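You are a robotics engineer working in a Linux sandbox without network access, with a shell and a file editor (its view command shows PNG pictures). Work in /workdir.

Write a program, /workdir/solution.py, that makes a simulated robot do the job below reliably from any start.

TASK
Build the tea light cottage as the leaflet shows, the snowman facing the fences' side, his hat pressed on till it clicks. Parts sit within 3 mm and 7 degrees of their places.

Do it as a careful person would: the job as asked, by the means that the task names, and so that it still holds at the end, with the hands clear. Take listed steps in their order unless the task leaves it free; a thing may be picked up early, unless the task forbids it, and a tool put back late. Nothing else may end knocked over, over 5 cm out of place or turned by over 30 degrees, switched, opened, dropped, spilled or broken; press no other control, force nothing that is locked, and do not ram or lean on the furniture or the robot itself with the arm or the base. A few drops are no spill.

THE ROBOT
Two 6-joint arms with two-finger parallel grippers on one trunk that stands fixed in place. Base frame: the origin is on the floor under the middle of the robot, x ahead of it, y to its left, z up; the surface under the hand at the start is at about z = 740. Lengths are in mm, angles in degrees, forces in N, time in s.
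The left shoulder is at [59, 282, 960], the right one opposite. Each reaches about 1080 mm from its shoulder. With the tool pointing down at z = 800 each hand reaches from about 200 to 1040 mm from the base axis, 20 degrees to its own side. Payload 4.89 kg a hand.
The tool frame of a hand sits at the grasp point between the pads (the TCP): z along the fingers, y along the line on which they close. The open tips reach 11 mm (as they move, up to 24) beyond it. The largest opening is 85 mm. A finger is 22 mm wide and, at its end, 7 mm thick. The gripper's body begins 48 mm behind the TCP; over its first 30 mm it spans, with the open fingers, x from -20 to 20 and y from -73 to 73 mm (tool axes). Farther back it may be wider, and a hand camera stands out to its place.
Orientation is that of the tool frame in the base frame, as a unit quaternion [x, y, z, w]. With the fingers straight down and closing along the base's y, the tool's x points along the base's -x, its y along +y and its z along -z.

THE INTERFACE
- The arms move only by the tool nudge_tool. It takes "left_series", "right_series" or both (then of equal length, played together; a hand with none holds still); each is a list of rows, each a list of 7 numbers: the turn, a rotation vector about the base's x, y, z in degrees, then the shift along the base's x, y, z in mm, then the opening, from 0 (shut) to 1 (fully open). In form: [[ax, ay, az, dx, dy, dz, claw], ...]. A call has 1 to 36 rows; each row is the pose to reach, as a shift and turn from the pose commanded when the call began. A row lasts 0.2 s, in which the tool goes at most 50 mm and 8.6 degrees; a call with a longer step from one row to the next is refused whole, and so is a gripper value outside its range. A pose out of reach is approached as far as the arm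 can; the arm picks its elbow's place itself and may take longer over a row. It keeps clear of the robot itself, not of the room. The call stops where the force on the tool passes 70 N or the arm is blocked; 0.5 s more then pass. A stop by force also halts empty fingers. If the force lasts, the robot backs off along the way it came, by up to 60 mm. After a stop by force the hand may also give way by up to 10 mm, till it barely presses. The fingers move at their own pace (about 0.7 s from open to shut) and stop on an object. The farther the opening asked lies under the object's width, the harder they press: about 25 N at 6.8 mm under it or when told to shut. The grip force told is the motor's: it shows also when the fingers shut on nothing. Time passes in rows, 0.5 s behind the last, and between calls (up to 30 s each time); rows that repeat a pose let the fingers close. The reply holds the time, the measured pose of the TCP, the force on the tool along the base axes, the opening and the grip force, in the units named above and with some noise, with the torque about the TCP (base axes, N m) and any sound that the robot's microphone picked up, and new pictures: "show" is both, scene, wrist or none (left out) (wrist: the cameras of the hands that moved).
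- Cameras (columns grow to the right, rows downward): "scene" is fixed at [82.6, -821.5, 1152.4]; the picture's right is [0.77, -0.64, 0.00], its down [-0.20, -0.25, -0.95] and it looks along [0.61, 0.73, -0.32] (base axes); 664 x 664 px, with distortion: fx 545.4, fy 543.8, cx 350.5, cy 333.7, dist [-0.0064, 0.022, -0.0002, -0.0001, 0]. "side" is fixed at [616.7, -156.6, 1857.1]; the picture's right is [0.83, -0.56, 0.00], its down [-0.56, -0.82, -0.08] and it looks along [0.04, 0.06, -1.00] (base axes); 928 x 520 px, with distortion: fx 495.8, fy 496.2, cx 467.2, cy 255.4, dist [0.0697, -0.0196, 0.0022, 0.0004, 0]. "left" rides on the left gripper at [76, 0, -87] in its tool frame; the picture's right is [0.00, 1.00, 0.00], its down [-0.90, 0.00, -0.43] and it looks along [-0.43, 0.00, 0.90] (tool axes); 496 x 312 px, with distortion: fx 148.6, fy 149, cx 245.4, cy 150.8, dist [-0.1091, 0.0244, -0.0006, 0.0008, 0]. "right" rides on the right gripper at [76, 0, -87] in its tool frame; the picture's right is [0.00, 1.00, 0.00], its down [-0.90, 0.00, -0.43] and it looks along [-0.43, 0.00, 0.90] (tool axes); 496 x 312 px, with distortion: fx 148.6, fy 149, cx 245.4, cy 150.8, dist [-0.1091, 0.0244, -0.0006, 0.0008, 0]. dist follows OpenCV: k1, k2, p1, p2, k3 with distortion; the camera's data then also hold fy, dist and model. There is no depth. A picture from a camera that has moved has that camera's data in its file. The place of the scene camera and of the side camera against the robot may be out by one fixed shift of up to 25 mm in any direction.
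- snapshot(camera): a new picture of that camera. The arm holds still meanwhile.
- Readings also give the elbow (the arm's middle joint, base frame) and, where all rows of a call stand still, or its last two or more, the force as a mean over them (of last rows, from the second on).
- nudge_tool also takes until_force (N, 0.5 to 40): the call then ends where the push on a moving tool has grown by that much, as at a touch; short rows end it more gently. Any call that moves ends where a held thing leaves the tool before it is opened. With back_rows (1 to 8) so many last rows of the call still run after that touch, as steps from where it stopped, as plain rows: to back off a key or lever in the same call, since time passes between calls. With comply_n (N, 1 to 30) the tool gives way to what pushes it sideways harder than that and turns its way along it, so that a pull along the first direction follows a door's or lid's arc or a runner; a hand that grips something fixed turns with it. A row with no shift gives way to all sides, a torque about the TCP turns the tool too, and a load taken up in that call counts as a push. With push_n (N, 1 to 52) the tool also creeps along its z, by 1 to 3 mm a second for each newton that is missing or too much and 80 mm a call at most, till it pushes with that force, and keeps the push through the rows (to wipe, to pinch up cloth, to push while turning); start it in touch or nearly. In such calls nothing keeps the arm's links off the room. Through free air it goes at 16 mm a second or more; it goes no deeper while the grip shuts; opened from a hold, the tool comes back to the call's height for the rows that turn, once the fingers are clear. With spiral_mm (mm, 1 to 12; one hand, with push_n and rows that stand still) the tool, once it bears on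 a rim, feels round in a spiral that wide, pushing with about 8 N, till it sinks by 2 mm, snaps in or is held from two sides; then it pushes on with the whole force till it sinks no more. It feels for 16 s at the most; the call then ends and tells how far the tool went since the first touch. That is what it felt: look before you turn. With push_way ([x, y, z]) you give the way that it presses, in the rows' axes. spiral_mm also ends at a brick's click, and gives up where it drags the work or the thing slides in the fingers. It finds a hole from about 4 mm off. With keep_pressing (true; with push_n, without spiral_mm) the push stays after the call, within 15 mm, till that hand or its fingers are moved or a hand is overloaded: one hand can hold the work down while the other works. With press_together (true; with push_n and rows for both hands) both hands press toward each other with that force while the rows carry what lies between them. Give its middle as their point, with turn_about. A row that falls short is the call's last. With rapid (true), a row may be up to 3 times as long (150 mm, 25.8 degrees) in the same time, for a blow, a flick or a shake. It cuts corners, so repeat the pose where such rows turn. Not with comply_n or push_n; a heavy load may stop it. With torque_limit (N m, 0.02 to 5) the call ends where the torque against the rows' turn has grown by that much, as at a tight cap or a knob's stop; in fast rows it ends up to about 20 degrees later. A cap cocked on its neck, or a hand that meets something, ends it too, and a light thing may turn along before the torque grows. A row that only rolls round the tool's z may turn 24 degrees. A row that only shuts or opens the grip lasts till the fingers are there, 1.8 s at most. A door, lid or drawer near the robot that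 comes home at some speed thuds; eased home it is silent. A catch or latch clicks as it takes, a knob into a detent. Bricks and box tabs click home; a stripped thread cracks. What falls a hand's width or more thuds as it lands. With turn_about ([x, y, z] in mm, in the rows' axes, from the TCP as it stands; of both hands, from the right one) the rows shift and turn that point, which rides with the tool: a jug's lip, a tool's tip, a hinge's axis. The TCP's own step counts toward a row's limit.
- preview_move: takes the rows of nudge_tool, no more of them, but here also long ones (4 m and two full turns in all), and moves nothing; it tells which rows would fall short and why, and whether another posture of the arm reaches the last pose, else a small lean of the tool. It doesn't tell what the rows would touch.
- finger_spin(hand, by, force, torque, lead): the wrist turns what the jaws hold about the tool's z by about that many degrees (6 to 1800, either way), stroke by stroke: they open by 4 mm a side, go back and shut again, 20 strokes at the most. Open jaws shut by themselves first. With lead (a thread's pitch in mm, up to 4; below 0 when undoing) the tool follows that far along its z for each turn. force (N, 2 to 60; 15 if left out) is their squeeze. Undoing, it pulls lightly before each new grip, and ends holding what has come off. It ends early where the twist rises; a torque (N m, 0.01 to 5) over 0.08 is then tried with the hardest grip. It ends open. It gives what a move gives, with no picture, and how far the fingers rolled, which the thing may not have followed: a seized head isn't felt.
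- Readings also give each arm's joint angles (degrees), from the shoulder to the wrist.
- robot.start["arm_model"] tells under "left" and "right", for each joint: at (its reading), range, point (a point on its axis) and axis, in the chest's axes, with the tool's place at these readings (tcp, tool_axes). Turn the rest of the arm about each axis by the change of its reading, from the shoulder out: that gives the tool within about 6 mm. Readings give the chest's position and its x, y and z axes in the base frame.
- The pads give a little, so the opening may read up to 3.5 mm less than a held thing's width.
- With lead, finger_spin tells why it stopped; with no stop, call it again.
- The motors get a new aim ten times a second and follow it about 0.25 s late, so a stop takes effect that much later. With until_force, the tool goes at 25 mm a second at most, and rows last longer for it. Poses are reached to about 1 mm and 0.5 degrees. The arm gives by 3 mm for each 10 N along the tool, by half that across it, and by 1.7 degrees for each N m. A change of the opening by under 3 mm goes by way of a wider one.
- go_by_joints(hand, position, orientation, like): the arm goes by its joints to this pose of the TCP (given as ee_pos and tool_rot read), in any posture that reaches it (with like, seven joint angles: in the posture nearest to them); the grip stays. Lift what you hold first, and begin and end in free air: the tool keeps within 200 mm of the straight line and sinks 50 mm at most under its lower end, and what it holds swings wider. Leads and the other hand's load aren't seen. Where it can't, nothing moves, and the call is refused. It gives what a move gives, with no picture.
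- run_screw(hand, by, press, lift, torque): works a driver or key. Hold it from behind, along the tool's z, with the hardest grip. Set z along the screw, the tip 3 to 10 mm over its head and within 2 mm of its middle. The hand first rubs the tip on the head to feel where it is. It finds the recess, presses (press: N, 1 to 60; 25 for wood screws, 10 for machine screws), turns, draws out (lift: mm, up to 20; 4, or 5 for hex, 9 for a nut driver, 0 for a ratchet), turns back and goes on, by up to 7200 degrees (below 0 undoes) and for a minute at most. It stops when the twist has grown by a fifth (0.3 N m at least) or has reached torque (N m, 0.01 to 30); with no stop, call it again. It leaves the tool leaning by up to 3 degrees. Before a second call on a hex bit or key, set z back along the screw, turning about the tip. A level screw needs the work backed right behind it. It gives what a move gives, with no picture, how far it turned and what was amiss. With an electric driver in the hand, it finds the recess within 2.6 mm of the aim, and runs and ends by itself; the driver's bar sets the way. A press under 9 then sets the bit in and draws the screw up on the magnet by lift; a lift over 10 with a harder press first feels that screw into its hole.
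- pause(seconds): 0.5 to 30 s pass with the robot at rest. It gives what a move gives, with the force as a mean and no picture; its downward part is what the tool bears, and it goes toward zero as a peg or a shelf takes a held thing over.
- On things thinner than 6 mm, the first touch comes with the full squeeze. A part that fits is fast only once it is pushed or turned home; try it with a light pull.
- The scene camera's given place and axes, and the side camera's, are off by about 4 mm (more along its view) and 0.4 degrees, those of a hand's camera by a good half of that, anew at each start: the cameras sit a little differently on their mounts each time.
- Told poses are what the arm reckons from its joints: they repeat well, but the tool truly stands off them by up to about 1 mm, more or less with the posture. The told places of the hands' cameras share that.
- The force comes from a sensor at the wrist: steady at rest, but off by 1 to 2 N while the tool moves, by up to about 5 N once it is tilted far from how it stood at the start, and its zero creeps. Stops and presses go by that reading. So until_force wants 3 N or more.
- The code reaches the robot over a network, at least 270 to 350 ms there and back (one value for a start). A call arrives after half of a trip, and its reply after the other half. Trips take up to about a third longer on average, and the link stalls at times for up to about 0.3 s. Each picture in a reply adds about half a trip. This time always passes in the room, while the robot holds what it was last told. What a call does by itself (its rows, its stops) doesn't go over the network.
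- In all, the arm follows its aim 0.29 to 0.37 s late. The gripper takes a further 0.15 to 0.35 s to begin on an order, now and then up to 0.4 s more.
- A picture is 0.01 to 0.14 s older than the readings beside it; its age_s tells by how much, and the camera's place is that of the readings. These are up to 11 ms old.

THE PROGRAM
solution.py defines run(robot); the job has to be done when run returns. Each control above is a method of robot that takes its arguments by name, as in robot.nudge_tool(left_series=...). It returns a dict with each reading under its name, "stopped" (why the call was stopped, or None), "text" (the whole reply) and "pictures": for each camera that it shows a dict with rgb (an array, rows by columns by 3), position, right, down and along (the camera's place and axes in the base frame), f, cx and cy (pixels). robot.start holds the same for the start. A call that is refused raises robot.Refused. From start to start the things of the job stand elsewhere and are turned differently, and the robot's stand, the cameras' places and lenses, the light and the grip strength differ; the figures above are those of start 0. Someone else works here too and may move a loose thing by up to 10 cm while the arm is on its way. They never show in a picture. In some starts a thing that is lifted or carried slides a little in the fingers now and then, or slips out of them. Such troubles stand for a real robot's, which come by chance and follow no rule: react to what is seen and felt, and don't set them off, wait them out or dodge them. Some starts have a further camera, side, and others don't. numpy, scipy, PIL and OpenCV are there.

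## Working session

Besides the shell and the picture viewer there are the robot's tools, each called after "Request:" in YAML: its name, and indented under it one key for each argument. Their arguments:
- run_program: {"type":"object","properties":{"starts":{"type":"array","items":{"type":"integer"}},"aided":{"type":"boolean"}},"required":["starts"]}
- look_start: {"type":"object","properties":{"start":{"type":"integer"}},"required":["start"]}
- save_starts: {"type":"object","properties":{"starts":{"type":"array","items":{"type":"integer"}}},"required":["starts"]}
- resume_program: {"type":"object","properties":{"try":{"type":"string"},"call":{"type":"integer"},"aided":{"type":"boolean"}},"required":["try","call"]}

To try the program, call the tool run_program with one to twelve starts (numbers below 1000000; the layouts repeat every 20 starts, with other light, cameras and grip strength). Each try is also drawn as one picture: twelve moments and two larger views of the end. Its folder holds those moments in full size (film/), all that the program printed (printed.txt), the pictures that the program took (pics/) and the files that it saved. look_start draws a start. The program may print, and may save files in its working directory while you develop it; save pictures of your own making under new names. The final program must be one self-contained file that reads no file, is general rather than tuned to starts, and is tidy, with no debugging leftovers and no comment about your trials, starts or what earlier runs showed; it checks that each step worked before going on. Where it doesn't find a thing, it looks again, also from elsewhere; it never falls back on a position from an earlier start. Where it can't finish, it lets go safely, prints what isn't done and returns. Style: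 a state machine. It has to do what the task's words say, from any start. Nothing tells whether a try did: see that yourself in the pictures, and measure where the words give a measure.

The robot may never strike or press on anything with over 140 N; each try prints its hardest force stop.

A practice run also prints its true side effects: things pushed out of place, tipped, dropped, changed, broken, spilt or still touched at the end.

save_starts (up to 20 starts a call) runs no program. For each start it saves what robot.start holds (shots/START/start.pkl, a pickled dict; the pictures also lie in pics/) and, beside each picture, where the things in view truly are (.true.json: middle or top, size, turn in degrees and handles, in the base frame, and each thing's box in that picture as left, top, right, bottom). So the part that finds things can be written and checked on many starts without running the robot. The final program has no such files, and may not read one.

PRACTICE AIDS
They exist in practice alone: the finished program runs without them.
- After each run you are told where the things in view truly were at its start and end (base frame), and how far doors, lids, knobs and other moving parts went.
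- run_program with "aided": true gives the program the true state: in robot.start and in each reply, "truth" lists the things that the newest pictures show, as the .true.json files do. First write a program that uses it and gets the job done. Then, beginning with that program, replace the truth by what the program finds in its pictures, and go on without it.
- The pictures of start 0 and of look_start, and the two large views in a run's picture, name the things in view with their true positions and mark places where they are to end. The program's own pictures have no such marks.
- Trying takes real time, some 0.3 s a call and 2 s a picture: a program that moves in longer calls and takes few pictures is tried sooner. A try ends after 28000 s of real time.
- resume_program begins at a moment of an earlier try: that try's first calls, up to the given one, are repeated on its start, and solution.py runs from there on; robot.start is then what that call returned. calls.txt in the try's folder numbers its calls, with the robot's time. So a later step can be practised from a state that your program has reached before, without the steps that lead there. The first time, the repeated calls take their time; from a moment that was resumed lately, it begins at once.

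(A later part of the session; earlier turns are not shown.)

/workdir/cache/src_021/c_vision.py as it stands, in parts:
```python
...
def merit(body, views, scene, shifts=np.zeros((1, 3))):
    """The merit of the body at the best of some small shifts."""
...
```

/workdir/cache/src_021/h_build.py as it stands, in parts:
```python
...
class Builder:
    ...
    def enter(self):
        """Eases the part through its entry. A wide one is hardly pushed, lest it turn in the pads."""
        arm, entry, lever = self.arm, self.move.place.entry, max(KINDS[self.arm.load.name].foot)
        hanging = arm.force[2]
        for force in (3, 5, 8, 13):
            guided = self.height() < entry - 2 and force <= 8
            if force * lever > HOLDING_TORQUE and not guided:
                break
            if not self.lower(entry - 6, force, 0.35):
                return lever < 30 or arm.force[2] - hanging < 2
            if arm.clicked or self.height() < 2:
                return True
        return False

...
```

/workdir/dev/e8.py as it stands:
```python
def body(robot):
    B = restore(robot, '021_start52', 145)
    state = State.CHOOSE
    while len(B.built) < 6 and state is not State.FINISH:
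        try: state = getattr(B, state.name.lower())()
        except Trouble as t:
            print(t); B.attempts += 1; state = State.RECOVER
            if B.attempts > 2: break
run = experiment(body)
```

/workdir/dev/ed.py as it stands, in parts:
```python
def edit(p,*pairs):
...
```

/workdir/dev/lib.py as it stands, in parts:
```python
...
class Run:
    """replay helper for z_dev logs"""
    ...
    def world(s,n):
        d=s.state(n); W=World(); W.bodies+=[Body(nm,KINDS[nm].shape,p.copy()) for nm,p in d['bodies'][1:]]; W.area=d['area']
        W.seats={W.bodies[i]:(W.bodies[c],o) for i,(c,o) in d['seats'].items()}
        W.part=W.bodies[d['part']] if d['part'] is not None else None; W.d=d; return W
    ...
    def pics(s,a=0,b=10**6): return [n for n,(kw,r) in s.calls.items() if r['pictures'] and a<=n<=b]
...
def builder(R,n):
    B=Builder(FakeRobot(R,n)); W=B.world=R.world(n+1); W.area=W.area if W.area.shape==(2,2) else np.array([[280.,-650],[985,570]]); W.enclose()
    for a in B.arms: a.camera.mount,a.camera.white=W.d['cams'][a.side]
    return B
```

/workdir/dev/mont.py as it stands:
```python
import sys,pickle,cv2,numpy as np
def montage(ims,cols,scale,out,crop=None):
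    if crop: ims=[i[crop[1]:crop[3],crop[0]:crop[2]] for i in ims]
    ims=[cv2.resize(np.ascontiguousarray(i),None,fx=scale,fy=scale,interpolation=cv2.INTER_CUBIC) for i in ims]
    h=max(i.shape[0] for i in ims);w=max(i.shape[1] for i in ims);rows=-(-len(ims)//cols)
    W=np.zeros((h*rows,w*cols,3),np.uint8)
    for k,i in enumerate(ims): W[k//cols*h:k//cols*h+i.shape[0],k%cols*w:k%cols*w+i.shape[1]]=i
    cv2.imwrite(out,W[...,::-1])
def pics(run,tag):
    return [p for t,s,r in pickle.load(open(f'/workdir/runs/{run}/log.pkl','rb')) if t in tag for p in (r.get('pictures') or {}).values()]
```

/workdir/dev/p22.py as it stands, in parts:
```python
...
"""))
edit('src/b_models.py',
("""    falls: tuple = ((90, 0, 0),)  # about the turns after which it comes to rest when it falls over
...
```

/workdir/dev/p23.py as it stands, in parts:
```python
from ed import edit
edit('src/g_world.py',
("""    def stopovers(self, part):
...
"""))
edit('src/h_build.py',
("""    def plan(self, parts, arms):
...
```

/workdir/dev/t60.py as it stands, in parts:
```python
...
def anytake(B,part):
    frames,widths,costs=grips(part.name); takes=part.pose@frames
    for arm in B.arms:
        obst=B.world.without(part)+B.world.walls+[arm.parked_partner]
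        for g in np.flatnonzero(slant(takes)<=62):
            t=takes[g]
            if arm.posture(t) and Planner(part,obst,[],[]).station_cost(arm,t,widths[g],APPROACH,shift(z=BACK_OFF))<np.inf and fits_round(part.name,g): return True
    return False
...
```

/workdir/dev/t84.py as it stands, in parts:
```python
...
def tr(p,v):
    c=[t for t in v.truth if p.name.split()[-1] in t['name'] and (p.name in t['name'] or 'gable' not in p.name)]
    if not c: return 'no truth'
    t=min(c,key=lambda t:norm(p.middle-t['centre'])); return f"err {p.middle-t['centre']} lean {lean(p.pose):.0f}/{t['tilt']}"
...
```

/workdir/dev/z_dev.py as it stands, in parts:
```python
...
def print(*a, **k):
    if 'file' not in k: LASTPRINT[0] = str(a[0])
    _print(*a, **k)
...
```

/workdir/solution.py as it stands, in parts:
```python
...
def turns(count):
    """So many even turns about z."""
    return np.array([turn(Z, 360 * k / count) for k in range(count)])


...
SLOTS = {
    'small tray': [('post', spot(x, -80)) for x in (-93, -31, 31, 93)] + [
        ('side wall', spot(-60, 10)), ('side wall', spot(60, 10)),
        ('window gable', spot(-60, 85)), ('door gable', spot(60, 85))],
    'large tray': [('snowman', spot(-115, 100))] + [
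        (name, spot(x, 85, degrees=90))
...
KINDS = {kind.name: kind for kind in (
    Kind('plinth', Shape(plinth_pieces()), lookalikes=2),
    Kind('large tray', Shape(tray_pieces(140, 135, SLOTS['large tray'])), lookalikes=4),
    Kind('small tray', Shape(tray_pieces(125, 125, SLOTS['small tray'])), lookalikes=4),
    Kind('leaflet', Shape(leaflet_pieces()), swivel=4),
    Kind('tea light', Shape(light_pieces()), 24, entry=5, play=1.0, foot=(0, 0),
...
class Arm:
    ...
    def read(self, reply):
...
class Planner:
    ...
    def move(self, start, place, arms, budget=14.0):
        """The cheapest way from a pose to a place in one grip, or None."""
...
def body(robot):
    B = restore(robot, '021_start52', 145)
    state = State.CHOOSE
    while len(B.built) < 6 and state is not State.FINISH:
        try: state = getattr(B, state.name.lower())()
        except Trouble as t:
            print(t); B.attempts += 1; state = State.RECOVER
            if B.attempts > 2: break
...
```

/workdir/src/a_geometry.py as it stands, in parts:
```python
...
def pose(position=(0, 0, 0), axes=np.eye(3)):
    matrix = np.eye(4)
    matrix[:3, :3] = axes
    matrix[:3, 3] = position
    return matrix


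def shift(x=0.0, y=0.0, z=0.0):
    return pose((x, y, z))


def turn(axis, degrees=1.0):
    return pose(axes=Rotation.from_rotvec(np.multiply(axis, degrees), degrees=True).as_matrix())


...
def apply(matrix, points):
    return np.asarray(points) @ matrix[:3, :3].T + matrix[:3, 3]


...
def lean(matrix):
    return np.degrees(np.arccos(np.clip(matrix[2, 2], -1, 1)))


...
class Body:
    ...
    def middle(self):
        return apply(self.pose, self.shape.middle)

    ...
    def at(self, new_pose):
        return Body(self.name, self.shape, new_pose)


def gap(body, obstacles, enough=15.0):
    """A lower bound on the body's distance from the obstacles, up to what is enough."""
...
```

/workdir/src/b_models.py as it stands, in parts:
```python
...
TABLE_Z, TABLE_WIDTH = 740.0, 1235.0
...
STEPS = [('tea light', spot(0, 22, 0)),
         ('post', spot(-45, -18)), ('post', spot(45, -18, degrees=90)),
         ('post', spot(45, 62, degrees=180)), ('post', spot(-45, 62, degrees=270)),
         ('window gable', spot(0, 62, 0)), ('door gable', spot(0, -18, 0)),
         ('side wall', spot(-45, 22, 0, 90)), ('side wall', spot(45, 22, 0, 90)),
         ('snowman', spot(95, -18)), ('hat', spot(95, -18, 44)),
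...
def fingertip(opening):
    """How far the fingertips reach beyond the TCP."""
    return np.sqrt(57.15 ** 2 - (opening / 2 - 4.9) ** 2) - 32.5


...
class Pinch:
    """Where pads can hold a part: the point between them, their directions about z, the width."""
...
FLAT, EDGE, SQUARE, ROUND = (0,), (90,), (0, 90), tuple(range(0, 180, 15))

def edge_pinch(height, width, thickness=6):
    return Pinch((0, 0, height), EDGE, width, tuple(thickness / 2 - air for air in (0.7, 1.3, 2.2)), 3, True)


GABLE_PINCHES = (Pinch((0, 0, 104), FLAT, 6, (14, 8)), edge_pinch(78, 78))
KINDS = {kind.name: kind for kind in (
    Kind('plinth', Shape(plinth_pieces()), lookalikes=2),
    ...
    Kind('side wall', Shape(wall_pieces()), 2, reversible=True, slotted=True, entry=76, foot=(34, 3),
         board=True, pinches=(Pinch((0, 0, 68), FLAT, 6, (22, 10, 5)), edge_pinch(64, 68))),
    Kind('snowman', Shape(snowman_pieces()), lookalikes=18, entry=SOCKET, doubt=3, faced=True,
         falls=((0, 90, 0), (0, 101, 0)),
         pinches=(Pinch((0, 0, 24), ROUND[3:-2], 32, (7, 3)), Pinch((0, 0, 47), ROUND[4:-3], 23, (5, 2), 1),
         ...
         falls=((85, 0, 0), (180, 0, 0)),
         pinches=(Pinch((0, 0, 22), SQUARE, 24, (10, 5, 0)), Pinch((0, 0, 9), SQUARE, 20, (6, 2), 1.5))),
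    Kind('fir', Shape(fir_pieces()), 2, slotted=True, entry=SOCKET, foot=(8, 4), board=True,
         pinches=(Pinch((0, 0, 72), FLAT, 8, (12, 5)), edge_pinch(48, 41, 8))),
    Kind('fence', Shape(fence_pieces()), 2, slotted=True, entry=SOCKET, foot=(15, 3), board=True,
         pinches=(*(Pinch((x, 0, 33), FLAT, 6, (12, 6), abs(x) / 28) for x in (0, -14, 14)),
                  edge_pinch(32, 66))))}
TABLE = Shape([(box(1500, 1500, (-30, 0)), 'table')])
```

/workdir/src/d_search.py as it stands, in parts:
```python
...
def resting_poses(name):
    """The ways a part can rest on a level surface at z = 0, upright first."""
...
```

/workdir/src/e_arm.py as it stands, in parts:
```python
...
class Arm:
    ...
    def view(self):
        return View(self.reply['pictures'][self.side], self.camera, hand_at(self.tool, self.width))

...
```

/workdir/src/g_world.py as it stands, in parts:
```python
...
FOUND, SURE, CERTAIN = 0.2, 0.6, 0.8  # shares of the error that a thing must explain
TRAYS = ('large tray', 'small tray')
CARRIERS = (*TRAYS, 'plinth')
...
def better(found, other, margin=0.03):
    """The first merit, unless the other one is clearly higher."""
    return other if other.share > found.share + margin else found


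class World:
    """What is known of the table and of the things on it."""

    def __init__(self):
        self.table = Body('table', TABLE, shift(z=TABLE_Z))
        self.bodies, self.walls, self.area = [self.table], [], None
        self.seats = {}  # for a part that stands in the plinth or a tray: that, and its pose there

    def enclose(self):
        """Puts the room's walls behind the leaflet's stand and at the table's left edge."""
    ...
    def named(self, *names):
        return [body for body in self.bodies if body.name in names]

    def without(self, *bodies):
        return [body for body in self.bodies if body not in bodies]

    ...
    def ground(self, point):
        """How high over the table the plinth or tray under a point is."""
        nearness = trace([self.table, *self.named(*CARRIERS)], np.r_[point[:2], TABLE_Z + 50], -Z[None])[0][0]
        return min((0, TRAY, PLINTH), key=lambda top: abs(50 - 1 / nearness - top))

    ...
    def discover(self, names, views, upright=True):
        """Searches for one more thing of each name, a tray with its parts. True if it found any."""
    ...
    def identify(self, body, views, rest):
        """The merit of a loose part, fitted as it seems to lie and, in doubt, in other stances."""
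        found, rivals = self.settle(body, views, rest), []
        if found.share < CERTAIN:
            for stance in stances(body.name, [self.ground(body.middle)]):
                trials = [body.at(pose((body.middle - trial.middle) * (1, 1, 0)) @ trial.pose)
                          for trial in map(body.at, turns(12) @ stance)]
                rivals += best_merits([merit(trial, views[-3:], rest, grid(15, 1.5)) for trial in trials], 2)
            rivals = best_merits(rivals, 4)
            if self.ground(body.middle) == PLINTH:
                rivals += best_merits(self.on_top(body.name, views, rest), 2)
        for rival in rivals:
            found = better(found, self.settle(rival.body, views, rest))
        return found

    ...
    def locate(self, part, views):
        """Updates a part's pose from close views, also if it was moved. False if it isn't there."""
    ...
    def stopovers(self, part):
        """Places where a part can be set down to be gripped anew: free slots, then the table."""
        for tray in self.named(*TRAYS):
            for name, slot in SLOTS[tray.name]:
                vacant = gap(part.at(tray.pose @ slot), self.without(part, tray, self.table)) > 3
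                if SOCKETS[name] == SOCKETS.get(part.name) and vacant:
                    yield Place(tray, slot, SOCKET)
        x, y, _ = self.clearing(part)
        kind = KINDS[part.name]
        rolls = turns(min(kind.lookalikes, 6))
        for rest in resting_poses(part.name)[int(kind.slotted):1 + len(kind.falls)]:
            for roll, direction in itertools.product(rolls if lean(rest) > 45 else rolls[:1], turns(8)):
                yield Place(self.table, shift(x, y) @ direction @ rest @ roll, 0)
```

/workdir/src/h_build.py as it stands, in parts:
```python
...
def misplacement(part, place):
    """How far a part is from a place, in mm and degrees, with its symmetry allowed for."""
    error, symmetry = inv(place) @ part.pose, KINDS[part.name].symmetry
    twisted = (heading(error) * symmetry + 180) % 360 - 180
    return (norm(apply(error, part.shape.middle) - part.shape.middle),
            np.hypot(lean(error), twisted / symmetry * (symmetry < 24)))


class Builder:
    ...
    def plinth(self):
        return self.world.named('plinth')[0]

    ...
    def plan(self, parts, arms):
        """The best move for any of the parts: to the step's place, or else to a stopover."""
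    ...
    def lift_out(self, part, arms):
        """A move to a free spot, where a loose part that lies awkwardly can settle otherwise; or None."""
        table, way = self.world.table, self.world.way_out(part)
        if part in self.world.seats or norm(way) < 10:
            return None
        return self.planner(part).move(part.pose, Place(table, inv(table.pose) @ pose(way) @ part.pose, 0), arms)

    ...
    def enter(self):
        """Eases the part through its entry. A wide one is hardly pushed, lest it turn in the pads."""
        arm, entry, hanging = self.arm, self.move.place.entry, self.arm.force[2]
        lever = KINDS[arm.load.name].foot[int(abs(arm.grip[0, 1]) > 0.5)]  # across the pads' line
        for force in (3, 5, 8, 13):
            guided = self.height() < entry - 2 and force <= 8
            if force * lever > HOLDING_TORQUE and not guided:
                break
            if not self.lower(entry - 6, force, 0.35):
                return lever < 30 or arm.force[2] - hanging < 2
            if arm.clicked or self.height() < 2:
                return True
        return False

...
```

View /workdir/runs/022_start52/film.png

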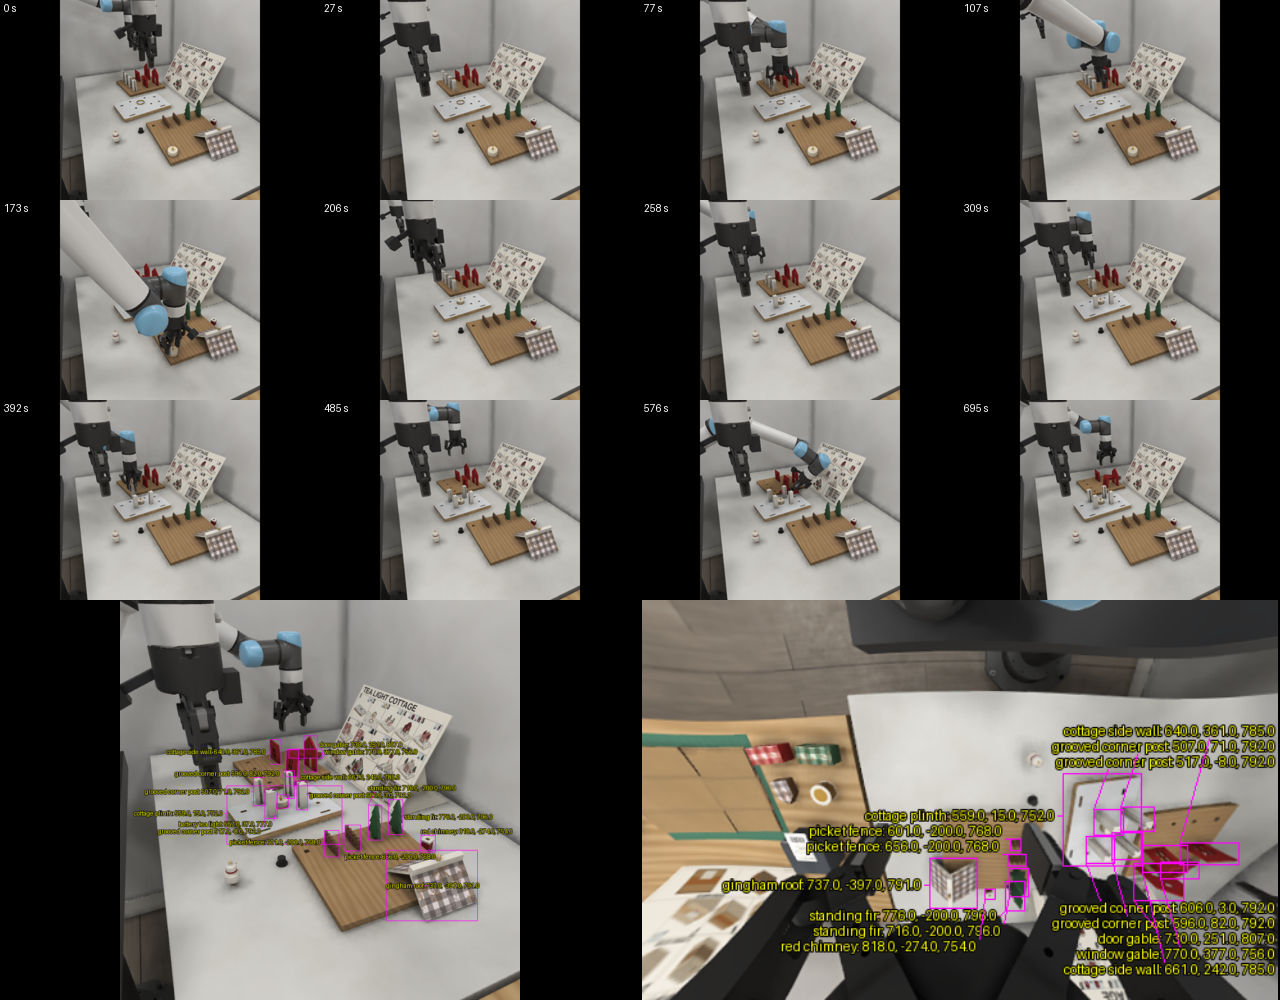

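```bash
cd /workdir/dev; cat > p24.py <<'E'
from ed import edit
edit('src/h_build.py',
("""        arm, entry, hanging = self.arm, self.move.place.entry, self.arm.force[2]
        lever = KINDS[arm.load.name].foot[int(abs(arm.grip[0, 1]) > 0.5)]  # across the pads' line
""","""        arm, entry, lever = self.arm, self.move.place.entry, max(KINDS[self.arm.load.name].foot)
        hanging = arm.force[2]
"""))
edit('src/g_world.py',
("""        for tray in self.named(*TRAYS):
            for name, slot in SLOTS[tray.name]:
""","""        kind = KINDS[part.name]
        wide = kind.foot[0] > 30  # such a foot is hard to get into its slot, and stands by itself
        for tray in [] if wide else self.named(*TRAYS):
            for name, slot in SLOTS[tray.name]:
"""),
("""        kind = KINDS[part.name]
        rolls = turns(min""","""        rolls = turns(min"""),
("[int(kind.slotted):1 + len(kind.falls)]","[int(kind.slotted and not wide):1 + len(kind.falls)]"))
E
python3 p24.py; cd ..; cat src/*.py dev/z_dev.py dev/y_resume.py dev/e8.py > solution.py
```

```text
(no output)
```

Request:
resume_program:
  try: "021_start52"
  call: 145
  aided: true

```text
start 52: the program ran to its end; ended at 668 s after 39 calls; force stops 0; side effects: none; picture: runs/023_start52/film.png
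truly, at the start (base frame, mm): cottage plinth middle [559.0, 15.0, 752.0], turned 7.0 degrees; battery tea light middle [549.0, -378.0, 773.0], turned 55.0 degrees; grooved corner post middle [547.0, 382.0, 789.0], turned -83.0 degrees; grooved corner post middle [555.0, 321.0, 789.0], turned -83.0 degrees; grooved corner post middle [563.0, 259.0, 789.0], turned -83.0 degrees; grooved corner post middle [570.0, 198.0, 789.0], turned -83.0 degrees; door gable middle [730.0, 251.0, 807.0], turned -83.0 degrees; window gable middle [715.0, 370.0, 807.0], turned -83.0 degrees; cottage side wall middle [656.0, 242.0, 785.0], turned -83.0 degrees; standing fir middle [776.0, -200.0, 796.0], turned -90.0 degrees; picket fence middle [656.0, -200.0, 768.0], turned -90.0 degrees; cottage side wall middle [640.0, 361.0, 785.0], turned -83.0 degrees; standing fir middle [716.0, -200.0, 796.0], turned -90.0 degrees; picket fence middle [601.0, -200.0, 768.0], turned -90.0 degrees; gingham roof middle [737.0, -397.0, 791.0], turned 90.0 degrees; red chimney middle [818.0, -274.0, 754.0], turned 113.0 degrees
truly, at the end (base frame, mm): cottage plinth middle [559.0, 15.0, 752.0], turned 7.0 degrees; battery tea light middle [557.0, 37.0, 777.0], turned 53.0 degrees; grooved corner post middle [517.0, -8.0, 792.0], turned 7.0 degrees; grooved corner post middle [606.0, 3.0, 792.0], turned 98.0 degrees; grooved corner post middle [596.0, 82.0, 792.0], turned -172.0 degrees; grooved corner post middle [507.0, 71.0, 792.0], turned -83.0 degrees; door gable middle [730.0, 251.0, 807.0], turned -83.0 degrees; window gable middle [552.0, 77.0, 821.0], turned -172.0 degrees; cottage side wall middle [661.0, 242.0, 785.0], turned -83.0 degrees; standing fir middle [776.0, -200.0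, 796.0], turned -90.0 degrees; picket fence middle [656.0, -200.0, 768.0], turned -90.0 degrees; cottage side wall middle [640.0, 361.0, 785.0], turned -83.0 degrees; standing fir middle [716.0, -200.0, 796.0], turned -90.0 degrees; picket fence middle [601.0, -200.0, 768.0], turned -90.0 degrees; gingham roof middle [737.0, -397.0, 791.0], turned 90.0 degrees; red chimney middle [818.0, -274.0, 754.0], turned 113.0 degrees
```

```bash
cd /workdir; cut -c1-170 runs/023_start52/dev.txt
```

```text
c145 choose->LOOK 4s === 5 window gable left cost 9.2 final False
    settle window gable sh0.93 [616.6 194.8 758.9] 42 l87
    settle window gable sh0.93 [616.7 194.7 759.1] 42 l87
c152 look->PICK 6s [616.7 194.7 759.1] l87 [err [ 0.2  0.2 -0.2] yaw -0 tilt 87/88] slant 42 w78
    strayed False sh0.94
c157 pick->CARRY 0s w 78.1
    load foot[ 0.2  0.4 -0.4] rot[-0.   0.1  0.1] [err [ 0.3 -0.2  0.3] yaw 1 tilt 0/1]
    place d[0. 0. 0.] q0.25
    load foot[ 0.1  0.4 -0.3] rot[-0.   0.1  0. ] [err [ 0.5 -0.2 -0. ] yaw 1 tilt 0/1]
    place d[0. 0. 0.] q0.32
    c161 [3] z820.0 F[-0.2, -1.7, 0.6] T[0.2, 0.03, 0.0] w78.1 F-STOP 
      landed [-0.  -0.2  0.3] -0.1 f3
    c162 [6] z819.9 F[-0.4, -1.6, 1.2] T[0.12, 0.02, 0.06] w78.1 F-STOP 
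      landed [ 0.1 -0.1  0.2] -0.2 f6
c162 seat->CHECK 0s height 0.2 side [ 0.1 -0.1] -0.2
    place d[0. 0. 0.] q0.32
    placed window gable d0.9 a0.9 [0.3 0.8 0.3] [ 0.1  0.1 -0.8] q0.74
    in_place True sh0.97
c165 check->CHOOSE 0s 
c165 choose->LOOK 0s === 5 window gable left cost 1.2 final True
    settle window gable sh0.93 [399.9 221.2 740.4] -1 l0
    settle window gable sh0.93 [399.9 221.2 740.4] -1 l0
c170 look->PICK 1s [399.9 221.2 740.4] l0 [err [-0.1  0.2  0.4] yaw -0 tilt 0/0] slant 0 w6
    strayed False sh0.87
c175 pick->CARRY 0s w 5.9
    load foot[ 0.1  0.  -2.4] rot[0.  0.  0.3] [err [-0.8  0.1  3.3] yaw -1 tilt 0/0]
    place d[-0.2 -0.1 -0.2] q0.79
    load foot[0.  0.1 0.1] rot[0.  0.  0.3] [err [0.1 0.2 0.8] yaw -1 tilt 0/0]
    place d[-0.1  0.  -0.1] q0.78
    c181 [6] z875.1 F[-0.3, -0.2, 1.0] T[0.04, -0.02, 0.01] w5.9 F-STOP 
      landed [0.  0.4 1.3] -0.0 f6
c181 seat->CHECK 0s height 1.3 side [0.  0.4] -0.0
    place d[-0.2  0.  -0.1] q0.81
    placed window gable d1.0 a0.3 [ 0.5 -0.2  1. ] [-0.1 -0.2  0.2] q0.77
    in_place True sh0.94
c184 check->CHOOSE 0s 
```

```bash
cd /workdir/dev; export OMP_NUM_THREADS=1 OPENBLAS_NUM_THREADS=1; cat > t86.py <<'E'
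from t84 import *
# every logged look at a loose part or fence: new result against the old one and the truth
for name in sys.argv[1:]:
    Q=Run(name); T=time.time(); c=0
    for i,(n,s,d) in enumerate(Q.states[:-1]):
        if s=='choose' and d['part'] is not None and Q.states[i+1][1]=='look' and (d['part'] not in d['seats'] or d['bodies'][d['part']][0] in('fence','snowman')):
            m,_,d2=Q.states[i+1]; W=Q.world(n+1); p=W.part; V=[Q.view(k) for k in Q.pics(n+1,m)]; seated=p in W.seats
            if len(V)>3: W.locate(p,V[:3])
            t=time.time(); r=W.locate(p,V); old=p.at(d2['bodies'][d2['part']][1]); dd,aa=misplacement(p,old.pose); c+=1
            if dd>1 or aa>3 or not r or seated!=(p in W.seats) or time.time()-t>15: print(' ',name,n,p.name,r,f'd{dd:.1f} a{aa:.0f} sh{merit(p,V,W.bodies).share:.2f}/{merit(old,V,W.without(p)).share:.2f}','new',tr(p,V[0]),'old',tr(old,V[0]),f'{time.time()-t:.0f}s',flush=True)
    print(name,c,f'{time.time()-T:.0f}s',flush=True)
E
(timeout 420 python3 t86.py 020_start31 020_start34 020_start35 020_start36 > /tmp/a.txt 2>&1 & (timeout 200 python3 t60.py 1 10 5 7 13 15;  timeout 220 python3 t86.py 020_start37 020_start38) > /tmp/b.txt 2>&1; wait); cat /tmp/a.txt /tmp/b.txt
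```

```text
  020_start31 185 snowman True d0.0 a0 sh0.57/0.57 new no truth old no truth 19s
  020_start31 227 roof True d0.0 a0 sh0.77/0.77 new err [-0.88 -0.24  1.04] lean 7/7 old err [-0.88 -0.24  1.04] lean 7/7 18s
020_start31 8 104s
  020_start34 172 snowman True d0.0 a0 sh0.60/0.60 new no truth old no truth 25s
  020_start34 213 roof True d0.0 a0 sh0.75/0.75 new err [ 0.13 -0.1   1.38] lean 10/10 old err [ 0.13 -0.1   1.38] lean 10/10 16s
020_start34 7 115s
  020_start35 180 snowman True d0.0 a0 sh0.66/0.66 new no truth old no truth 19s
  020_start35 222 roof True d0.0 a0 sh0.74/0.74 new err [-0.41  0.79  0.05] lean 0/0 old err [-0.41  0.79  0.05] lean 0/0 16s
020_start35 7 109s
  020_start36 170 snowman True d0.0 a0 sh0.60/0.60 new no truth old no truth 17s
  020_start36 210 roof True d0.0 a0 sh0.75/0.75 new err [-0.44  0.49  0.86] lean 7/7 old err [-0.44  0.49  0.86] lean 7/7 16s
window gable l  0 {'1': 10} max 0s []
window gable l 90 {'2': 3, '3': 5, 'N': 2} max 5s [('N', 888, -401, 743), ('N', 826, 384, 743)]
window gable l 90 {'1': 7, 'N': 1, 'x1': 2} max 0s [('x1', 381, 99, 779), ('N', 677, 332, 795), ('x1', 391, -323, 779)]
side wall    l  0 {'1': 9, '2': 1} max 1s []
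side wall    l 90 {'2': 5, '3': 3, 'N': 2} max 5s [('N', 711, 80, 743), ('N', 719, 459, 743)]
side wall    l 90 {'2': 8, 'N': 1, 'x1': 1} max 1s [('N', 401, 501, 774), ('x1', 432, -300, 774)]
fir          l  0 {'1': 9, '2': 1} max 2s []
fir          l 90 {'2': 5, '3': 3, 'N': 2} max 4s [('N', 448, -257, 744), ('N', 414, -308, 744)]
fir          l101 {'1': 2, '2': 2, 'N': 1, 'x1': 5} max 0s [('N', 662, 435, 769), ('x1', 411, 216, 769), ('x1', 872, 412, 769), ('x1', 373, -156, 769), ('x1', 327, -436, 769)]
fence        l  0 {'1': 10} max 0s []
fence        l 90 {'1': 3, '2': 3, 'N': 4} max 2s [('N', 738, 198, 743), ('N', 373, 410, 743), ('N', 631, 440, 743), ('N', 529, 23, 763)]
fence        l 90 {'1': 6, '2': 1, 'N': 1, 'x1': 2} max 1s [('x1', 847, -269, 773), ('x1', 911, -365, 773), ('N', 855, 430, 773)]
  020_start37 169 snowman True d0.0 a0 sh0.69/0.69 new no truth old no truth 21s
  020_start37 210 roof True d0.0 a0 sh0.69/0.69 new err [0.89 0.45 0.58] lean 11/11 old err [0.89 0.45 0.58] lean 11/11 16s
020_start37 7 116s
  020_start38 172 snowman True d0.0 a0 sh0.68/0.68 new no truth old no truth 19s
```

```bash
cd /workdir/dev; export OMP_NUM_THREADS=1 OPENBLAS_NUM_THREADS=1; cat > p25.py <<'E'
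from ed import edit
edit('src/g_world.py',
("""        if found.share < CERTAIN:
            near =""","""        if found.share < (CERTAIN if KINDS[part.name].board else SURE):
            near ="""))
E
python3 p25.py; cat t59.py | head -5; cat > t87.py <<'E'
"""takes and chains for parts that fell near their way"""
from t60 import *
def fallen(R,step,k,rng):
    n=[n for n,s,d in R.states if s=='choose' and len(d['built'])==step][0]
    B=builder(R,n); W=B.world; B.built=[None]*step; name=STEPS[step][0]
    built=[W.bodies[i] for i in W.d['built']]
    part=W.part or [b for b in W.named(name) if b not in built][0]; W.seats.pop(part,None); rest=W.without(part,W.table)+W.walls
    for a in B.arms: a.aim=a.parking
    a,b=part.middle[:2],(B.plinth.pose@STEPS[step][1])[:2,3]
    while True:
        x,y=a+(b-a)*rng.uniform()+rng.normal(size=2)*50; st=resting_poses(name)[k]@turns(KINDS[name].lookalikes)[rng.integers(KINDS[name].lookalikes)]
        P=turn(Z,rng.uniform(0,360))@st; m=apply(P,part.shape.middle)
        part.pose=shift(x-m[0],y-m[1],TABLE_Z+W.ground((x,y))+.1)@P
        if gap(part,rest)>-0.1 and gap(part,[b for b in rest if b.name not in CARRIERS])>1: return B,part
def chain(B,part):
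    if not anytake(B,part): return 'N'
    for m in range(1,6):
        mv=B.plan([part],B.arms) or B.lift_out(part,B.arms)
        if not mv: return f'x{m}'
        if mv.place.final: return str(m)
        part.pose=mv.place.pose
    return 'loop'
def runs():
    RS=[Run(n) for n in('020_start31','020_start34','020_start35','020_start36','020_start37','020_start38')]
    for R in RS:
        for kw,r in R.calls.values(): r['pictures']=None
    return RS
if __name__=='__main__':
    RS=runs(); N=int(sys.argv[1])
    for step in map(int,sys.argv[2:]):
        rng=np.random.default_rng(step); o=Counter()
        for i in range(N):
            B,p=fallen(RS[i%6],step,1,rng); o[(anytake(B,p),int(B.world.ground(p.middle)))]+=1
        print(step,STEPS[step][0],f'{sum(v for k,v in o.items() if not k[0])/N:.2f}',sorted(o.items()),flush=True)
E
(python3 t87.py 48 0 2 5 6 7 8 9 > /tmp/a.txt 2>&1 & python3 t87.py 48 10 12 13 14 15 16 > /tmp/b.txt 2>&1; wait); cat /tmp/a.txt /tmp/b.txt
```

```text
from lib import *
def why(B,part,arm,maxslant=62):
    frames,widths,costs=grips(part.name); takes=part.pose@frames; obst=B.world.without(part)+B.world.walls+[arm.parked_partner]
    from collections import Counter; C=Counter(); ok=[]
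    for g in np.flatnonzero(slant(takes)<=maxslant):
0 tea light 0.00 [((True, 0), 12), ((True, 16), 14), ((True, 20), 22)]
2 post 0.08 [((False, 0), 1), ((False, 16), 3), ((True, 0), 13), ((True, 16), 6), ((True, 20), 25)]
5 window gable 0.25 [((False, 0), 4), ((False, 16), 4), ((False, 20), 4), ((True, 0), 7), ((True, 16), 13), ((True, 20), 16)]
6 door gable 0.21 [((False, 16), 1), ((False, 20), 9), ((True, 0), 1), ((True, 16), 3), ((True, 20), 34)]
7 side wall 0.10 [((False, 0), 1), ((False, 16), 2), ((False, 20), 2), ((True, 0), 3), ((True, 16), 23), ((True, 20), 17)]
8 side wall 0.17 [((False, 20), 8), ((True, 0), 3), ((True, 16), 7), ((True, 20), 30)]
9 snowman 0.10 [((False, 20), 5), ((True, 0), 29), ((True, 16), 1), ((True, 20), 13)]
10 hat 0.10 [((False, 0), 1), ((False, 16), 3), ((False, 20), 1), ((True, 0), 19), ((True, 16), 14), ((True, 20), 10)]
12 chimney 0.33 [((False, 0), 5), ((False, 16), 3), ((False, 20), 8), ((True, 0), 21), ((True, 16), 6), ((True, 20), 5)]
13 fir 0.50 [((False, 0), 1), ((False, 20), 23), ((True, 0), 5), ((True, 16), 6), ((True, 20), 13)]
14 fir 0.50 [((False, 0), 6), ((False, 20), 18), ((True, 0), 5), ((True, 16), 8), ((True, 20), 11)]
15 fence 0.23 [((False, 0), 4), ((False, 20), 7), ((True, 0), 17), ((True, 16), 5), ((True, 20), 15)]
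16 fence 0.27 [((False, 0), 3), ((False, 20), 10), ((True, 0), 17), ((True, 16), 7), ((True, 20), 11)]
```

```bash
cd /workdir/dev; export OMP_NUM_THREADS=1 OPENBLAS_NUM_THREADS=1; cat > t88.py <<'E'
from t87 import *
def ep(h,w,t=6,cost=5,cant=0,x=0): return Pinch((x,0,h),EDGE,w,tuple(t/2-air for air in (0.7,1.3,2.2)),cost,True,cant)
def add(n,*p): KINDS[n].pinches+=p
for g in ('window gable','door gable'): add(g,ep(45,78),ep(12,78))
add('side wall',ep(14,68),ep(39,68),*(ep(39,78,cant=90,x=x) for x in (-22,0,22)))
add('fir',ep(21,51,8),ep(72,27,8),ep(5,16,8))
add('fence',ep(15,66),ep(5,30),ep(22.5,45,cant=90))
add('chimney',Pinch((0,0,14.5),EDGE,29,(6,2),4,cant=90))
add('post',Pinch((0,0,20),SQUARE,20,(6,0),4))
RS=runs(); N=int(sys.argv[1])
for step in map(int,sys.argv[2:]):
    rng=np.random.default_rng(step); o=Counter()
    for i in range(N):
        B,p=fallen(RS[i%6],step,1,rng); o[(anytake(B,p),int(B.world.ground(p.middle)))]+=1
    print(step,STEPS[step][0],f'{sum(v for k,v in o.items() if not k[0])/N:.2f}',sorted(o.items()),flush=True)
E
(python3 t88.py 48 2 5 6 7 8 > /tmp/a.txt 2>&1 & python3 t88.py 48 12 13 14 15 16 > /tmp/b.txt 2>&1; wait); cat /tmp/a.txt /tmp/b.txt
```

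```text
2 post 0.08 [((False, 0), 1), ((False, 16), 3), ((True, 0), 13), ((True, 16), 6), ((True, 20), 25)]
5 window gable 0.10 [((False, 0), 3), ((False, 16), 2), ((True, 0), 8), ((True, 16), 15), ((True, 20), 20)]
6 door gable 0.02 [((False, 20), 1), ((True, 0), 1), ((True, 16), 4), ((True, 20), 42)]
7 side wall 0.00 [((True, 0), 4), ((True, 16), 25), ((True, 20), 19)]
8 side wall 0.00 [((True, 0), 3), ((True, 16), 7), ((True, 20), 38)]
12 chimney 0.10 [((False, 0), 2), ((False, 20), 3), ((True, 0), 24), ((True, 16), 9), ((True, 20), 10)]
13 fir 0.21 [((False, 0), 1), ((False, 20), 9), ((True, 0), 5), ((True, 16), 6), ((True, 20), 27)]
14 fir 0.17 [((False, 20), 8), ((True, 0), 11), ((True, 16), 8), ((True, 20), 21)]
15 fence 0.00 [((True, 0), 21), ((True, 16), 5), ((True, 20), 22)]
16 fence 0.02 [((False, 0), 1), ((True, 0), 19), ((True, 16), 7), ((True, 20), 21)]
```

```bash
cd /workdir/dev; export OMP_NUM_THREADS=1 OPENBLAS_NUM_THREADS=1; cat > p26.py <<'E'
from ed import edit
edit('src/b_models.py',
("""def edge_pinch(height, width, thickness=6):
    return Pinch((0, 0, height), EDGE, width, tuple(thickness / 2 - air for air in (0.7, 1.3, 2.2)), 3, True)


GABLE_PINCHES = (Pinch((0, 0, 104), FLAT, 6, (14, 8)), edge_pinch(78, 78))
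""","""def by_edges(thickness, across, lengthwise=()):
    \"\"\"Pinches by a board's edges: across it at (z, width), the best first, and lengthwise at (x, width).\"\"\"
    spans = [((0, 0, z), width, 0) for z, width in across]
    spans += [((x, 0, width / 2), width, 90) for x, width in lengthwise]
    depths = tuple(thickness / 2 - air for air in (0.7, 1.3, 2.2))
    return tuple(Pinch(point, EDGE, width, depths, 5 if rank else 3, True, cant)
                 for rank, (point, width, cant) in enumerate(spans))


GABLE_PINCHES = (Pinch((0, 0, 104), FLAT, 6, (14, 8)), *by_edges(6, ((78, 78), (45, 78), (12, 78))))
"""),
("""         board=True, pinches=(Pinch((0, 0, 68), FLAT, 6, (22, 10, 5)), edge_pinch(64, 68))),
""","""         board=True, pinches=(Pinch((0, 0, 68), FLAT, 6, (22, 10, 5)),
                              *by_edges(6, ((64, 68), (39, 68), (14, 68)), ((0, 78), (-22, 78), (22, 78))))),
"""),
("edge_pinch(48, 41, 8))),","*by_edges(8, ((48, 41), (21, 51), (72, 27), (5, 16))))),"),
("edge_pinch(32, 66))))}","*by_edges(6, ((32, 66), (15, 66), (5, 30)), ((0, 45),)))))}"),
("""Pinch((0, 0, 9), SQUARE, 20, (6, 2), 1.5))),""","""Pinch((0, 0, 9), SQUARE, 20, (6, 2), 1.5),
                  Pinch((0, 0, 14.5), EDGE, 29, (6, 2), 4, cant=90))),"""))
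E
python3 p26.py; grep -h "^real" ../runs/02[01]_*/dev.txt; cat > t89.py <<'E'
from t87 import *
RS=runs(); N=int(sys.argv[1])
for step in map(int,sys.argv[2:]):
    rng=np.random.default_rng(step); o=Counter(); tm=0
    for i in range(N):
        B,part=fallen(RS[i%6],step,1,rng); c=[]
        for m in range(5):
            t=time.time(); mv=B.plan([part],B.arms) or B.lift_out(part,B.arms); tm=max(tm,time.time()-t)
            if not mv: c.append('x'); break
            pt=apply(mv.grip,Z*fingertip(mv.width)); c.append(f"{mv.width}@{pt[2]:.0f}{'F' if mv.place.final else 's' if mv.place.entry else 'u' if lean(mv.place.pose)<5 else 'l'}")
            if mv.place.final: break
            part.pose=mv.place.pose
        o[' '.join(re.sub(r'@(\d+)',lambda m:'@%d'%(round(int(m[1])/15)*15),x) for x in c[:-1]+[c[-1] if len(c)<2 or c[-1]=='x' else '.'])]+=1
    print(step,STEPS[step][0],f'{tm:.0f}s',o.most_common(),flush=True)
E
(timeout 280 python3 t89.py 16 5 7 12 > /tmp/a.txt 2>&1 & timeout 280 python3 t89.py 16 13 15 > /tmp/b.txt 2>&1; wait); cat /tmp/a.txt /tmp/b.txt; free -m
```

```text
real 2733s cpu 195s
real 2536s cpu 191s
real 2662s cpu 170s
real 2440s cpu 172s
real 2580s cpu 180s
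real 2612s cpu 194s
real 4150s cpu 327s
real 3388s cpu 513s
real 2865s cpu 473s
real 3841s cpu 403s
real 4803s cpu 343s
real 3373s cpu 441s
5 window gable 7s [('78@75u .', 6), ('78@75l 78@75u .', 4), ('78@0l 78@75u .', 2), ('78@15l 78@75u .', 2), ('78@90l 78@75u .', 1), ('78@30u .', 1)]
13 fir 8s [('x', 5), ('41@60l 41@45s .', 4), ('27@60s .', 2), ('41@45s .', 2), ('51@15l 41@45s .', 1), ('41@45l 41@45s .', 1), ('16@-6l 41@45s .', 1)]
15 fence 5s [('66@30F', 7), ('66@30l .', 4), ('45@15l .', 2), ('66@15F', 1), ('66@45l .', 1), ('66@15l .', 1)]
               total        used        free      shared  buff/cache   available
Mem:            3987         407        3437          13         415        3579
Swap:              0           0           0
```

```bash
cd /workdir/dev; export OMP_NUM_THREADS=1 OPENBLAS_NUM_THREADS=1; (timeout 200 /usr/bin/env python3 t89.py 8 7 > /tmp/a.txt 2>&1 & timeout 200 python3 t89.py 16 12 > /tmp/b.txt 2>&1; wait); cat /tmp/a.txt /tmp/b.txt
```

```text
7 side wall 10s [('68@60u .', 3), ('68@60l 68@60u .', 3), ('68@15l 68@60u .', 2)]
12 chimney 2s [('24@15F', 8), ('29@15l .', 4), ('24@15l .', 2), ('x', 1), ('20@15l .', 1)]
```

```bash
cd /workdir/runs; for r in 007 012 013 014 015 016 017 018; do echo $r $(for d in ${r}_*; do echo -n "$(stat -c %y $d/printed.txt 2>/dev/null | cut -c12-16)/$(grep -h '^real' $d/dev.txt 2>/dev/null | awk '{print $2}') "; done); done; grep -il "memory\|killed" */printed.txt | head; cd ../dev; cat > t90.py <<'E'
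from lib import *
import resource
R=Run('020_start31'); V=[R.view(n) for n in R.pics(0,14)][:10]; W=R.world(30); area=W.area; del R
print(len(V),resource.getrusage(0).ru_maxrss/1e3)
W=World(); W.area=area; W.discover((*CARRIERS,'roof','leaflet'),V); W.discover(('chimney','hat','tea light','snowman'),V); print(resource.getrusage(0).ru_maxrss/1e3)
E
OMP_NUM_THREADS=1 OPENBLAS_NUM_THREADS=1 python3 t90.py
```

```text
007 09:28/ 09:28/ 09:27/ 09:27/ 09:27/ 09:27/ 09:28/ 09:27/ 09:28/ 09:27/ 09:27/ 09:28/
012 14:24/
013 15:00/
014 16:46/3192s 15:54/ 16:14/1293s 16:41/2859s 16:42/2958s 16:34/2406s 15:53/ 15:52/ 15:52/ 16:46/3166s
015 18:01/1635s 18:06/1936s 18:02/1696s 18:04/1821s 18:00/1597s 18:12/2301s
016 19:10/2267s 19:20/2808s 19:07/2034s 19:30/3438s 19:06/2039s 19:05/1964s
017 20:20/2054s 20:27/2521s 21:03/4734s 20:17/1944s 20:17/1922s 20:31/2718s
018 21:57/2052s 21:56/2007s 21:51/1702s 21:50/1611s 21:58/2129s 21:52/1775s
10 131.28
342.864
```

```bash
cd /workdir; cat mk.sh; ./mk.sh final; awk 'length>118{print FILENAME": "FNR": "length}' solution.py; python3 -m pyflakes solution.py 2>&1 | head; python3 - <<'E'
import ast,re,collections
s=open('/workdir/solution.py').read(); t=ast.parse(s)
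names=[n.name for n in ast.walk(t) if isinstance(n,(ast.FunctionDef,ast.ClassDef))]+[n.id for x in t.body if isinstance(x,ast.Assign) for n in ast.walk(x) if isinstance(n,ast.Name) and isinstance(n.ctx,ast.Store)]
print([n for n in set(names) if len(re.findall(r'\b'+n+r'\b',s))<2])
print(re.findall(r'.*(?:open\(|truth|pickle|debug|start \d).*',s))
E
sed -n 1,24p solution.py; sed -n '/^    def settle/,/^    def strayed/p' solution.py; sed -n '/^    def discover/,/^    def sight(/p' solution.py; rm -rf cache/src_024; cp -r src cache/src_024
```

```text
#!/bin/bash
cd /workdir
if [ "$1" = final ]; then cat src/*.py > solution.py; else cat src/*.py dev/z_dev.py > solution.py; fi
python3 -c "import ast;ast.parse(open('/workdir/solution.py').read())" && wc -l solution.py
2112 solution.py
python3.13: No module named pyflakes
['carry', 'press', 'choose', 'survey', 'inspect', 'check', 'align', 'set_down', 'recover']
[]
"""Builds the tea light cottage of the leaflet with two arms and their hand cameras.

Every thing is modelled as a union of convex pieces. The models are found and fitted in the
pictures, and they serve to plan grips and paths that touch nothing else. A state machine takes
each part through finding, picking, aligning, seating and checking. Units: mm, degrees, N.
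"""
import contextlib
import functools
import itertools
import re
from dataclasses import dataclass, field, replace
from enum import Enum, auto

import cv2
import numpy as np
from numpy.linalg import inv, norm
from scipy.spatial import ConvexHull
from scipy.spatial.transform import Rotation

# ------------------------------------------------------------------------------------- poses

X, Y, Z = np.eye(3)


    def settle(self, trial, views, rest):
        """The merit of a loose part, fitted; it rests flat unless the views clearly show it tilted."""
        free = merit(trial, views, rest, grid(10, 1)).body
        free.pose = likeliest_turn(free, views, rest)
        fit([free], views, rest, (4, 4, 4, 8, 8, 8), reaches=(5, 3, 2, 1.5))
        kind = KINDS[free.name]
        flats = [free.at(levelled(free, stance @ roll)) for roll in turns(max(kind.symmetry, kind.lookalikes))
                 for stance in stances(free.name, [self.ground(free.middle)])]
        flat = min(flats, key=lambda flat: norm(flat.corners - free.corners))
        fit([flat], views, rest, (3, 3, 0.3, 0, 0, 6), reaches=(3, 2, 1.5))
        tilted, resting = merit(free, views, rest), merit(flat, views, rest)
        raised = shift(z=SOCKET * (free.name in SOCKETS and lean(free.pose) < 50)) @ free.pose
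        possible = gap(free.at(raised), [self.table, *self.named(*CARRIERS)]) > -2.5
        found = better(resting, tilted, 0.04) if possible else resting
        built = [body for body in self.riders(*self.named('plinth')) if body in rest]
        return replace(found, share=found.share - 0.2 * (gap(found.body, built) < -2.5))

    def on_top(self, name, views, rest):
        """Merits of a part that belongs on top of others, in its place there and askew over it."""
        shape, plinth = KINDS[name].shape, self.named('plinth')[0]
        places = [plinth.pose @ offset for other, offset in STEPS if other == name and offset[2, 3] > 0]
        tilts = [pose()] + [turn(way[:3, 0], angle) for way in turns(4) for angle in (20, 45)]
        return [merit(Body(name, shape, place @ about(shape.middle, tilt)), views[-3:], rest, grid(30, 1.5))
                for place in places for tilt in tilts]

    def identify(self, body, views, rest):
        """The merit of a loose part, fitted as it seems to lie and, in doubt, in other stances."""
        found, rivals = self.settle(body, views, rest), []
        if found.share < CERTAIN:
            for stance in stances(body.name, [self.ground(body.middle)]):
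                trials = [body.at(pose((body.middle - trial.middle) * (1, 1, 0)) @ trial.pose)
                          for trial in map(body.at, turns(12) @ stance)]
                rivals += best_merits([merit(trial, views[-3:], rest, grid(15, 1.5)) for trial in trials], 2)
            rivals = best_merits(rivals, 4)
            if self.ground(body.middle) == PLINTH:
                rivals += best_merits(self.on_top(body.name, views, rest), 2)
        for rival in rivals:
            found = better(found, self.settle(rival.body, views, rest))
        return found

    def find_near(self, part, views):
        """The merit of a loose part where it is expected or, failing that, round about."""
        rest = self.without(part)
        found = self.identify(part, views, rest)
        if found.share < (CERTAIN if KINDS[part.name].board else SURE):
            near = np.clip(part.middle[:2] + [[-140], [140]], *self.area)
            other = Search(views, rest, near).best(KINDS[part.name], stances(part.name), True).body
            far = norm(other.middle - found.body.middle) > 10
            found = better(found, (self.identify if far else self.settle)(other, views, rest))
        return found

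    def locate(self, part, views):
        """Updates a part's pose from close views, also if it was moved. False if it isn't there."""
        if part in self.seats:
            self.track(self.seats[part][0], views)
            standing, rest = part.at(part.pose), self.without(part)
            fit([standing], views, rest, (0.4, 0.4, 0.1, 0, 0, 1), reaches=(2, 1.5))
            found = merit(standing, views, rest)
            if found.share < SURE:
                found = better(found, self.find_near(part, views), 0.15)
        else:
            found = self.find_near(part, views)
        if norm(found.body.middle - part.middle) > 5:
            self.seats.pop(part, None)
        part.pose = found.body.pose
        return found.share > FOUND

    def strayed(self, part, view):
    def discover(self, names, views, upright=True):
        """Searches for one more thing of each name, a tray with its parts. True if it found any."""
        search, count = Search(views, self.bodies, self.area), len(self.bodies)
        for name in names:
            kind, found = KINDS[name], None
            riders = [rider for rider in SLOTS.get(name, ()) if KINDS[rider[0]].slotted]
            poses = stances(name, (0, TRAY), True) if upright else stances(name)
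            for _ in range(3):
                if found is None or found.share < (0.1 if name == 'leaflet' else 1.5 * FOUND):
                    other = search.best(composite(kind, riders), poses, bool(kind.pinches))
                    found = other if found is None or other.share > found.share else found
            for other in [] if upright else best_merits(self.on_top(name, views, self.bodies), 1):
                found = better(found, self.settle(other.body, views, self.bodies))
            if found.share > FOUND or name in ('plinth', 'leaflet'):
                body = Body(name, kind.shape, found.body.pose)
                for part_name, offset in riders:
                    self.seat(Body(part_name, KINDS[part_name].shape, None), body, offset)
                for new in [body, *self.riders(body)]:
                    self.bodies.append(new)
                    search.add(new)
        return len(self.bodies) > count

    def sight(self, carrier, views):
```

```bash
cd /workdir/dev; export OMP_NUM_THREADS=1 OPENBLAS_NUM_THREADS=1; cat > p27.py <<'E'
from ed import edit
edit('src/g_world.py',
("""        if found.share < (CERTAIN if KINDS[part.name].board else SURE):
""","""        if doubtful(found):
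"""),
("""            if found.share < SURE:
                found = better(found, self.find_near""","""            if doubtful(found):
                found = better(found, self.find_near"""),
("""class World:
""","""def doubtful(found):
    \"\"\"Whether a part may well lie otherwise; a plain board explains much even in a wrong pose.\"\"\"
    return found.share < (CERTAIN if KINDS[found.body.name].board else SURE)


class World:
"""))
E
python3 p27.py; python3 t84.py l:021_start44:288 l:021_start53:388 l:020_start31:210 2>&1 | tail -4; cd ..; ./mk.sh final; awk 'length>118' solution.py; rm -rf cache/src_024; cp -r src cache/src_024
```

```text
  File "/workdir/dev/t84.py", line 7, in look
    Q=Run(name); i=[k for k,s in enumerate(Q.states) if s[0]==n and s[1]=='choose'][-1]; m=Q.states[i+1][0]
                   ~~~~~~~~~~~~~~~~~~~~~~~~~~~~~~~~~~~~~~~~~~~~~~~~~~~~~~~~~~~~~~~~^^^^
IndexError: list index out of range
2117 solution.py
```

```bash
cd /workdir/dev; export OMP_NUM_THREADS=1 OPENBLAS_NUM_THREADS=1; n=$(grep "=== 11" ../runs/020_start31/dev.txt | head -1 | cut -d' ' -f1 | tr -d c); m=$(grep "=== 15" ../runs/020_start31/dev.txt | head -1 | cut -d' ' -f1 | tr -d c); python3 t84.py l:021_start44:288 l:021_start53:388 l:020_start31:$n l:020_start31:$m 2>&1 | tail -6
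```

```text
021_start44 288 door gable True sh0.91 err [-1.8  -0.83  0.07] lean 0/3 1s (np.float64(1.5), True, np.int64(6), np.float64(0.0), np.float64(0.0))
021_start53 388 fir True sh0.85 err [-0.53  0.16  4.29] lean 14/16 6s (np.float64(1.9), True, np.int64(8), np.float64(14.0), np.float64(0.0))
020_start31 227 roof err [-0.74 -0.38  1.13] lean 7/7
020_start31 227 roof True sh0.77 err [-0.88 -0.24  1.04] lean 7/7 17s (np.float64(1.5), True, np.int64(14), np.float64(7.0), np.float64(0.0))
020_start31 316 fence True sh0.54 err [-0.42  0.21  0.63] lean 0/0 10s (np.float64(1.8), True, np.int64(6), np.float64(0.0), np.float64(0.0))
```

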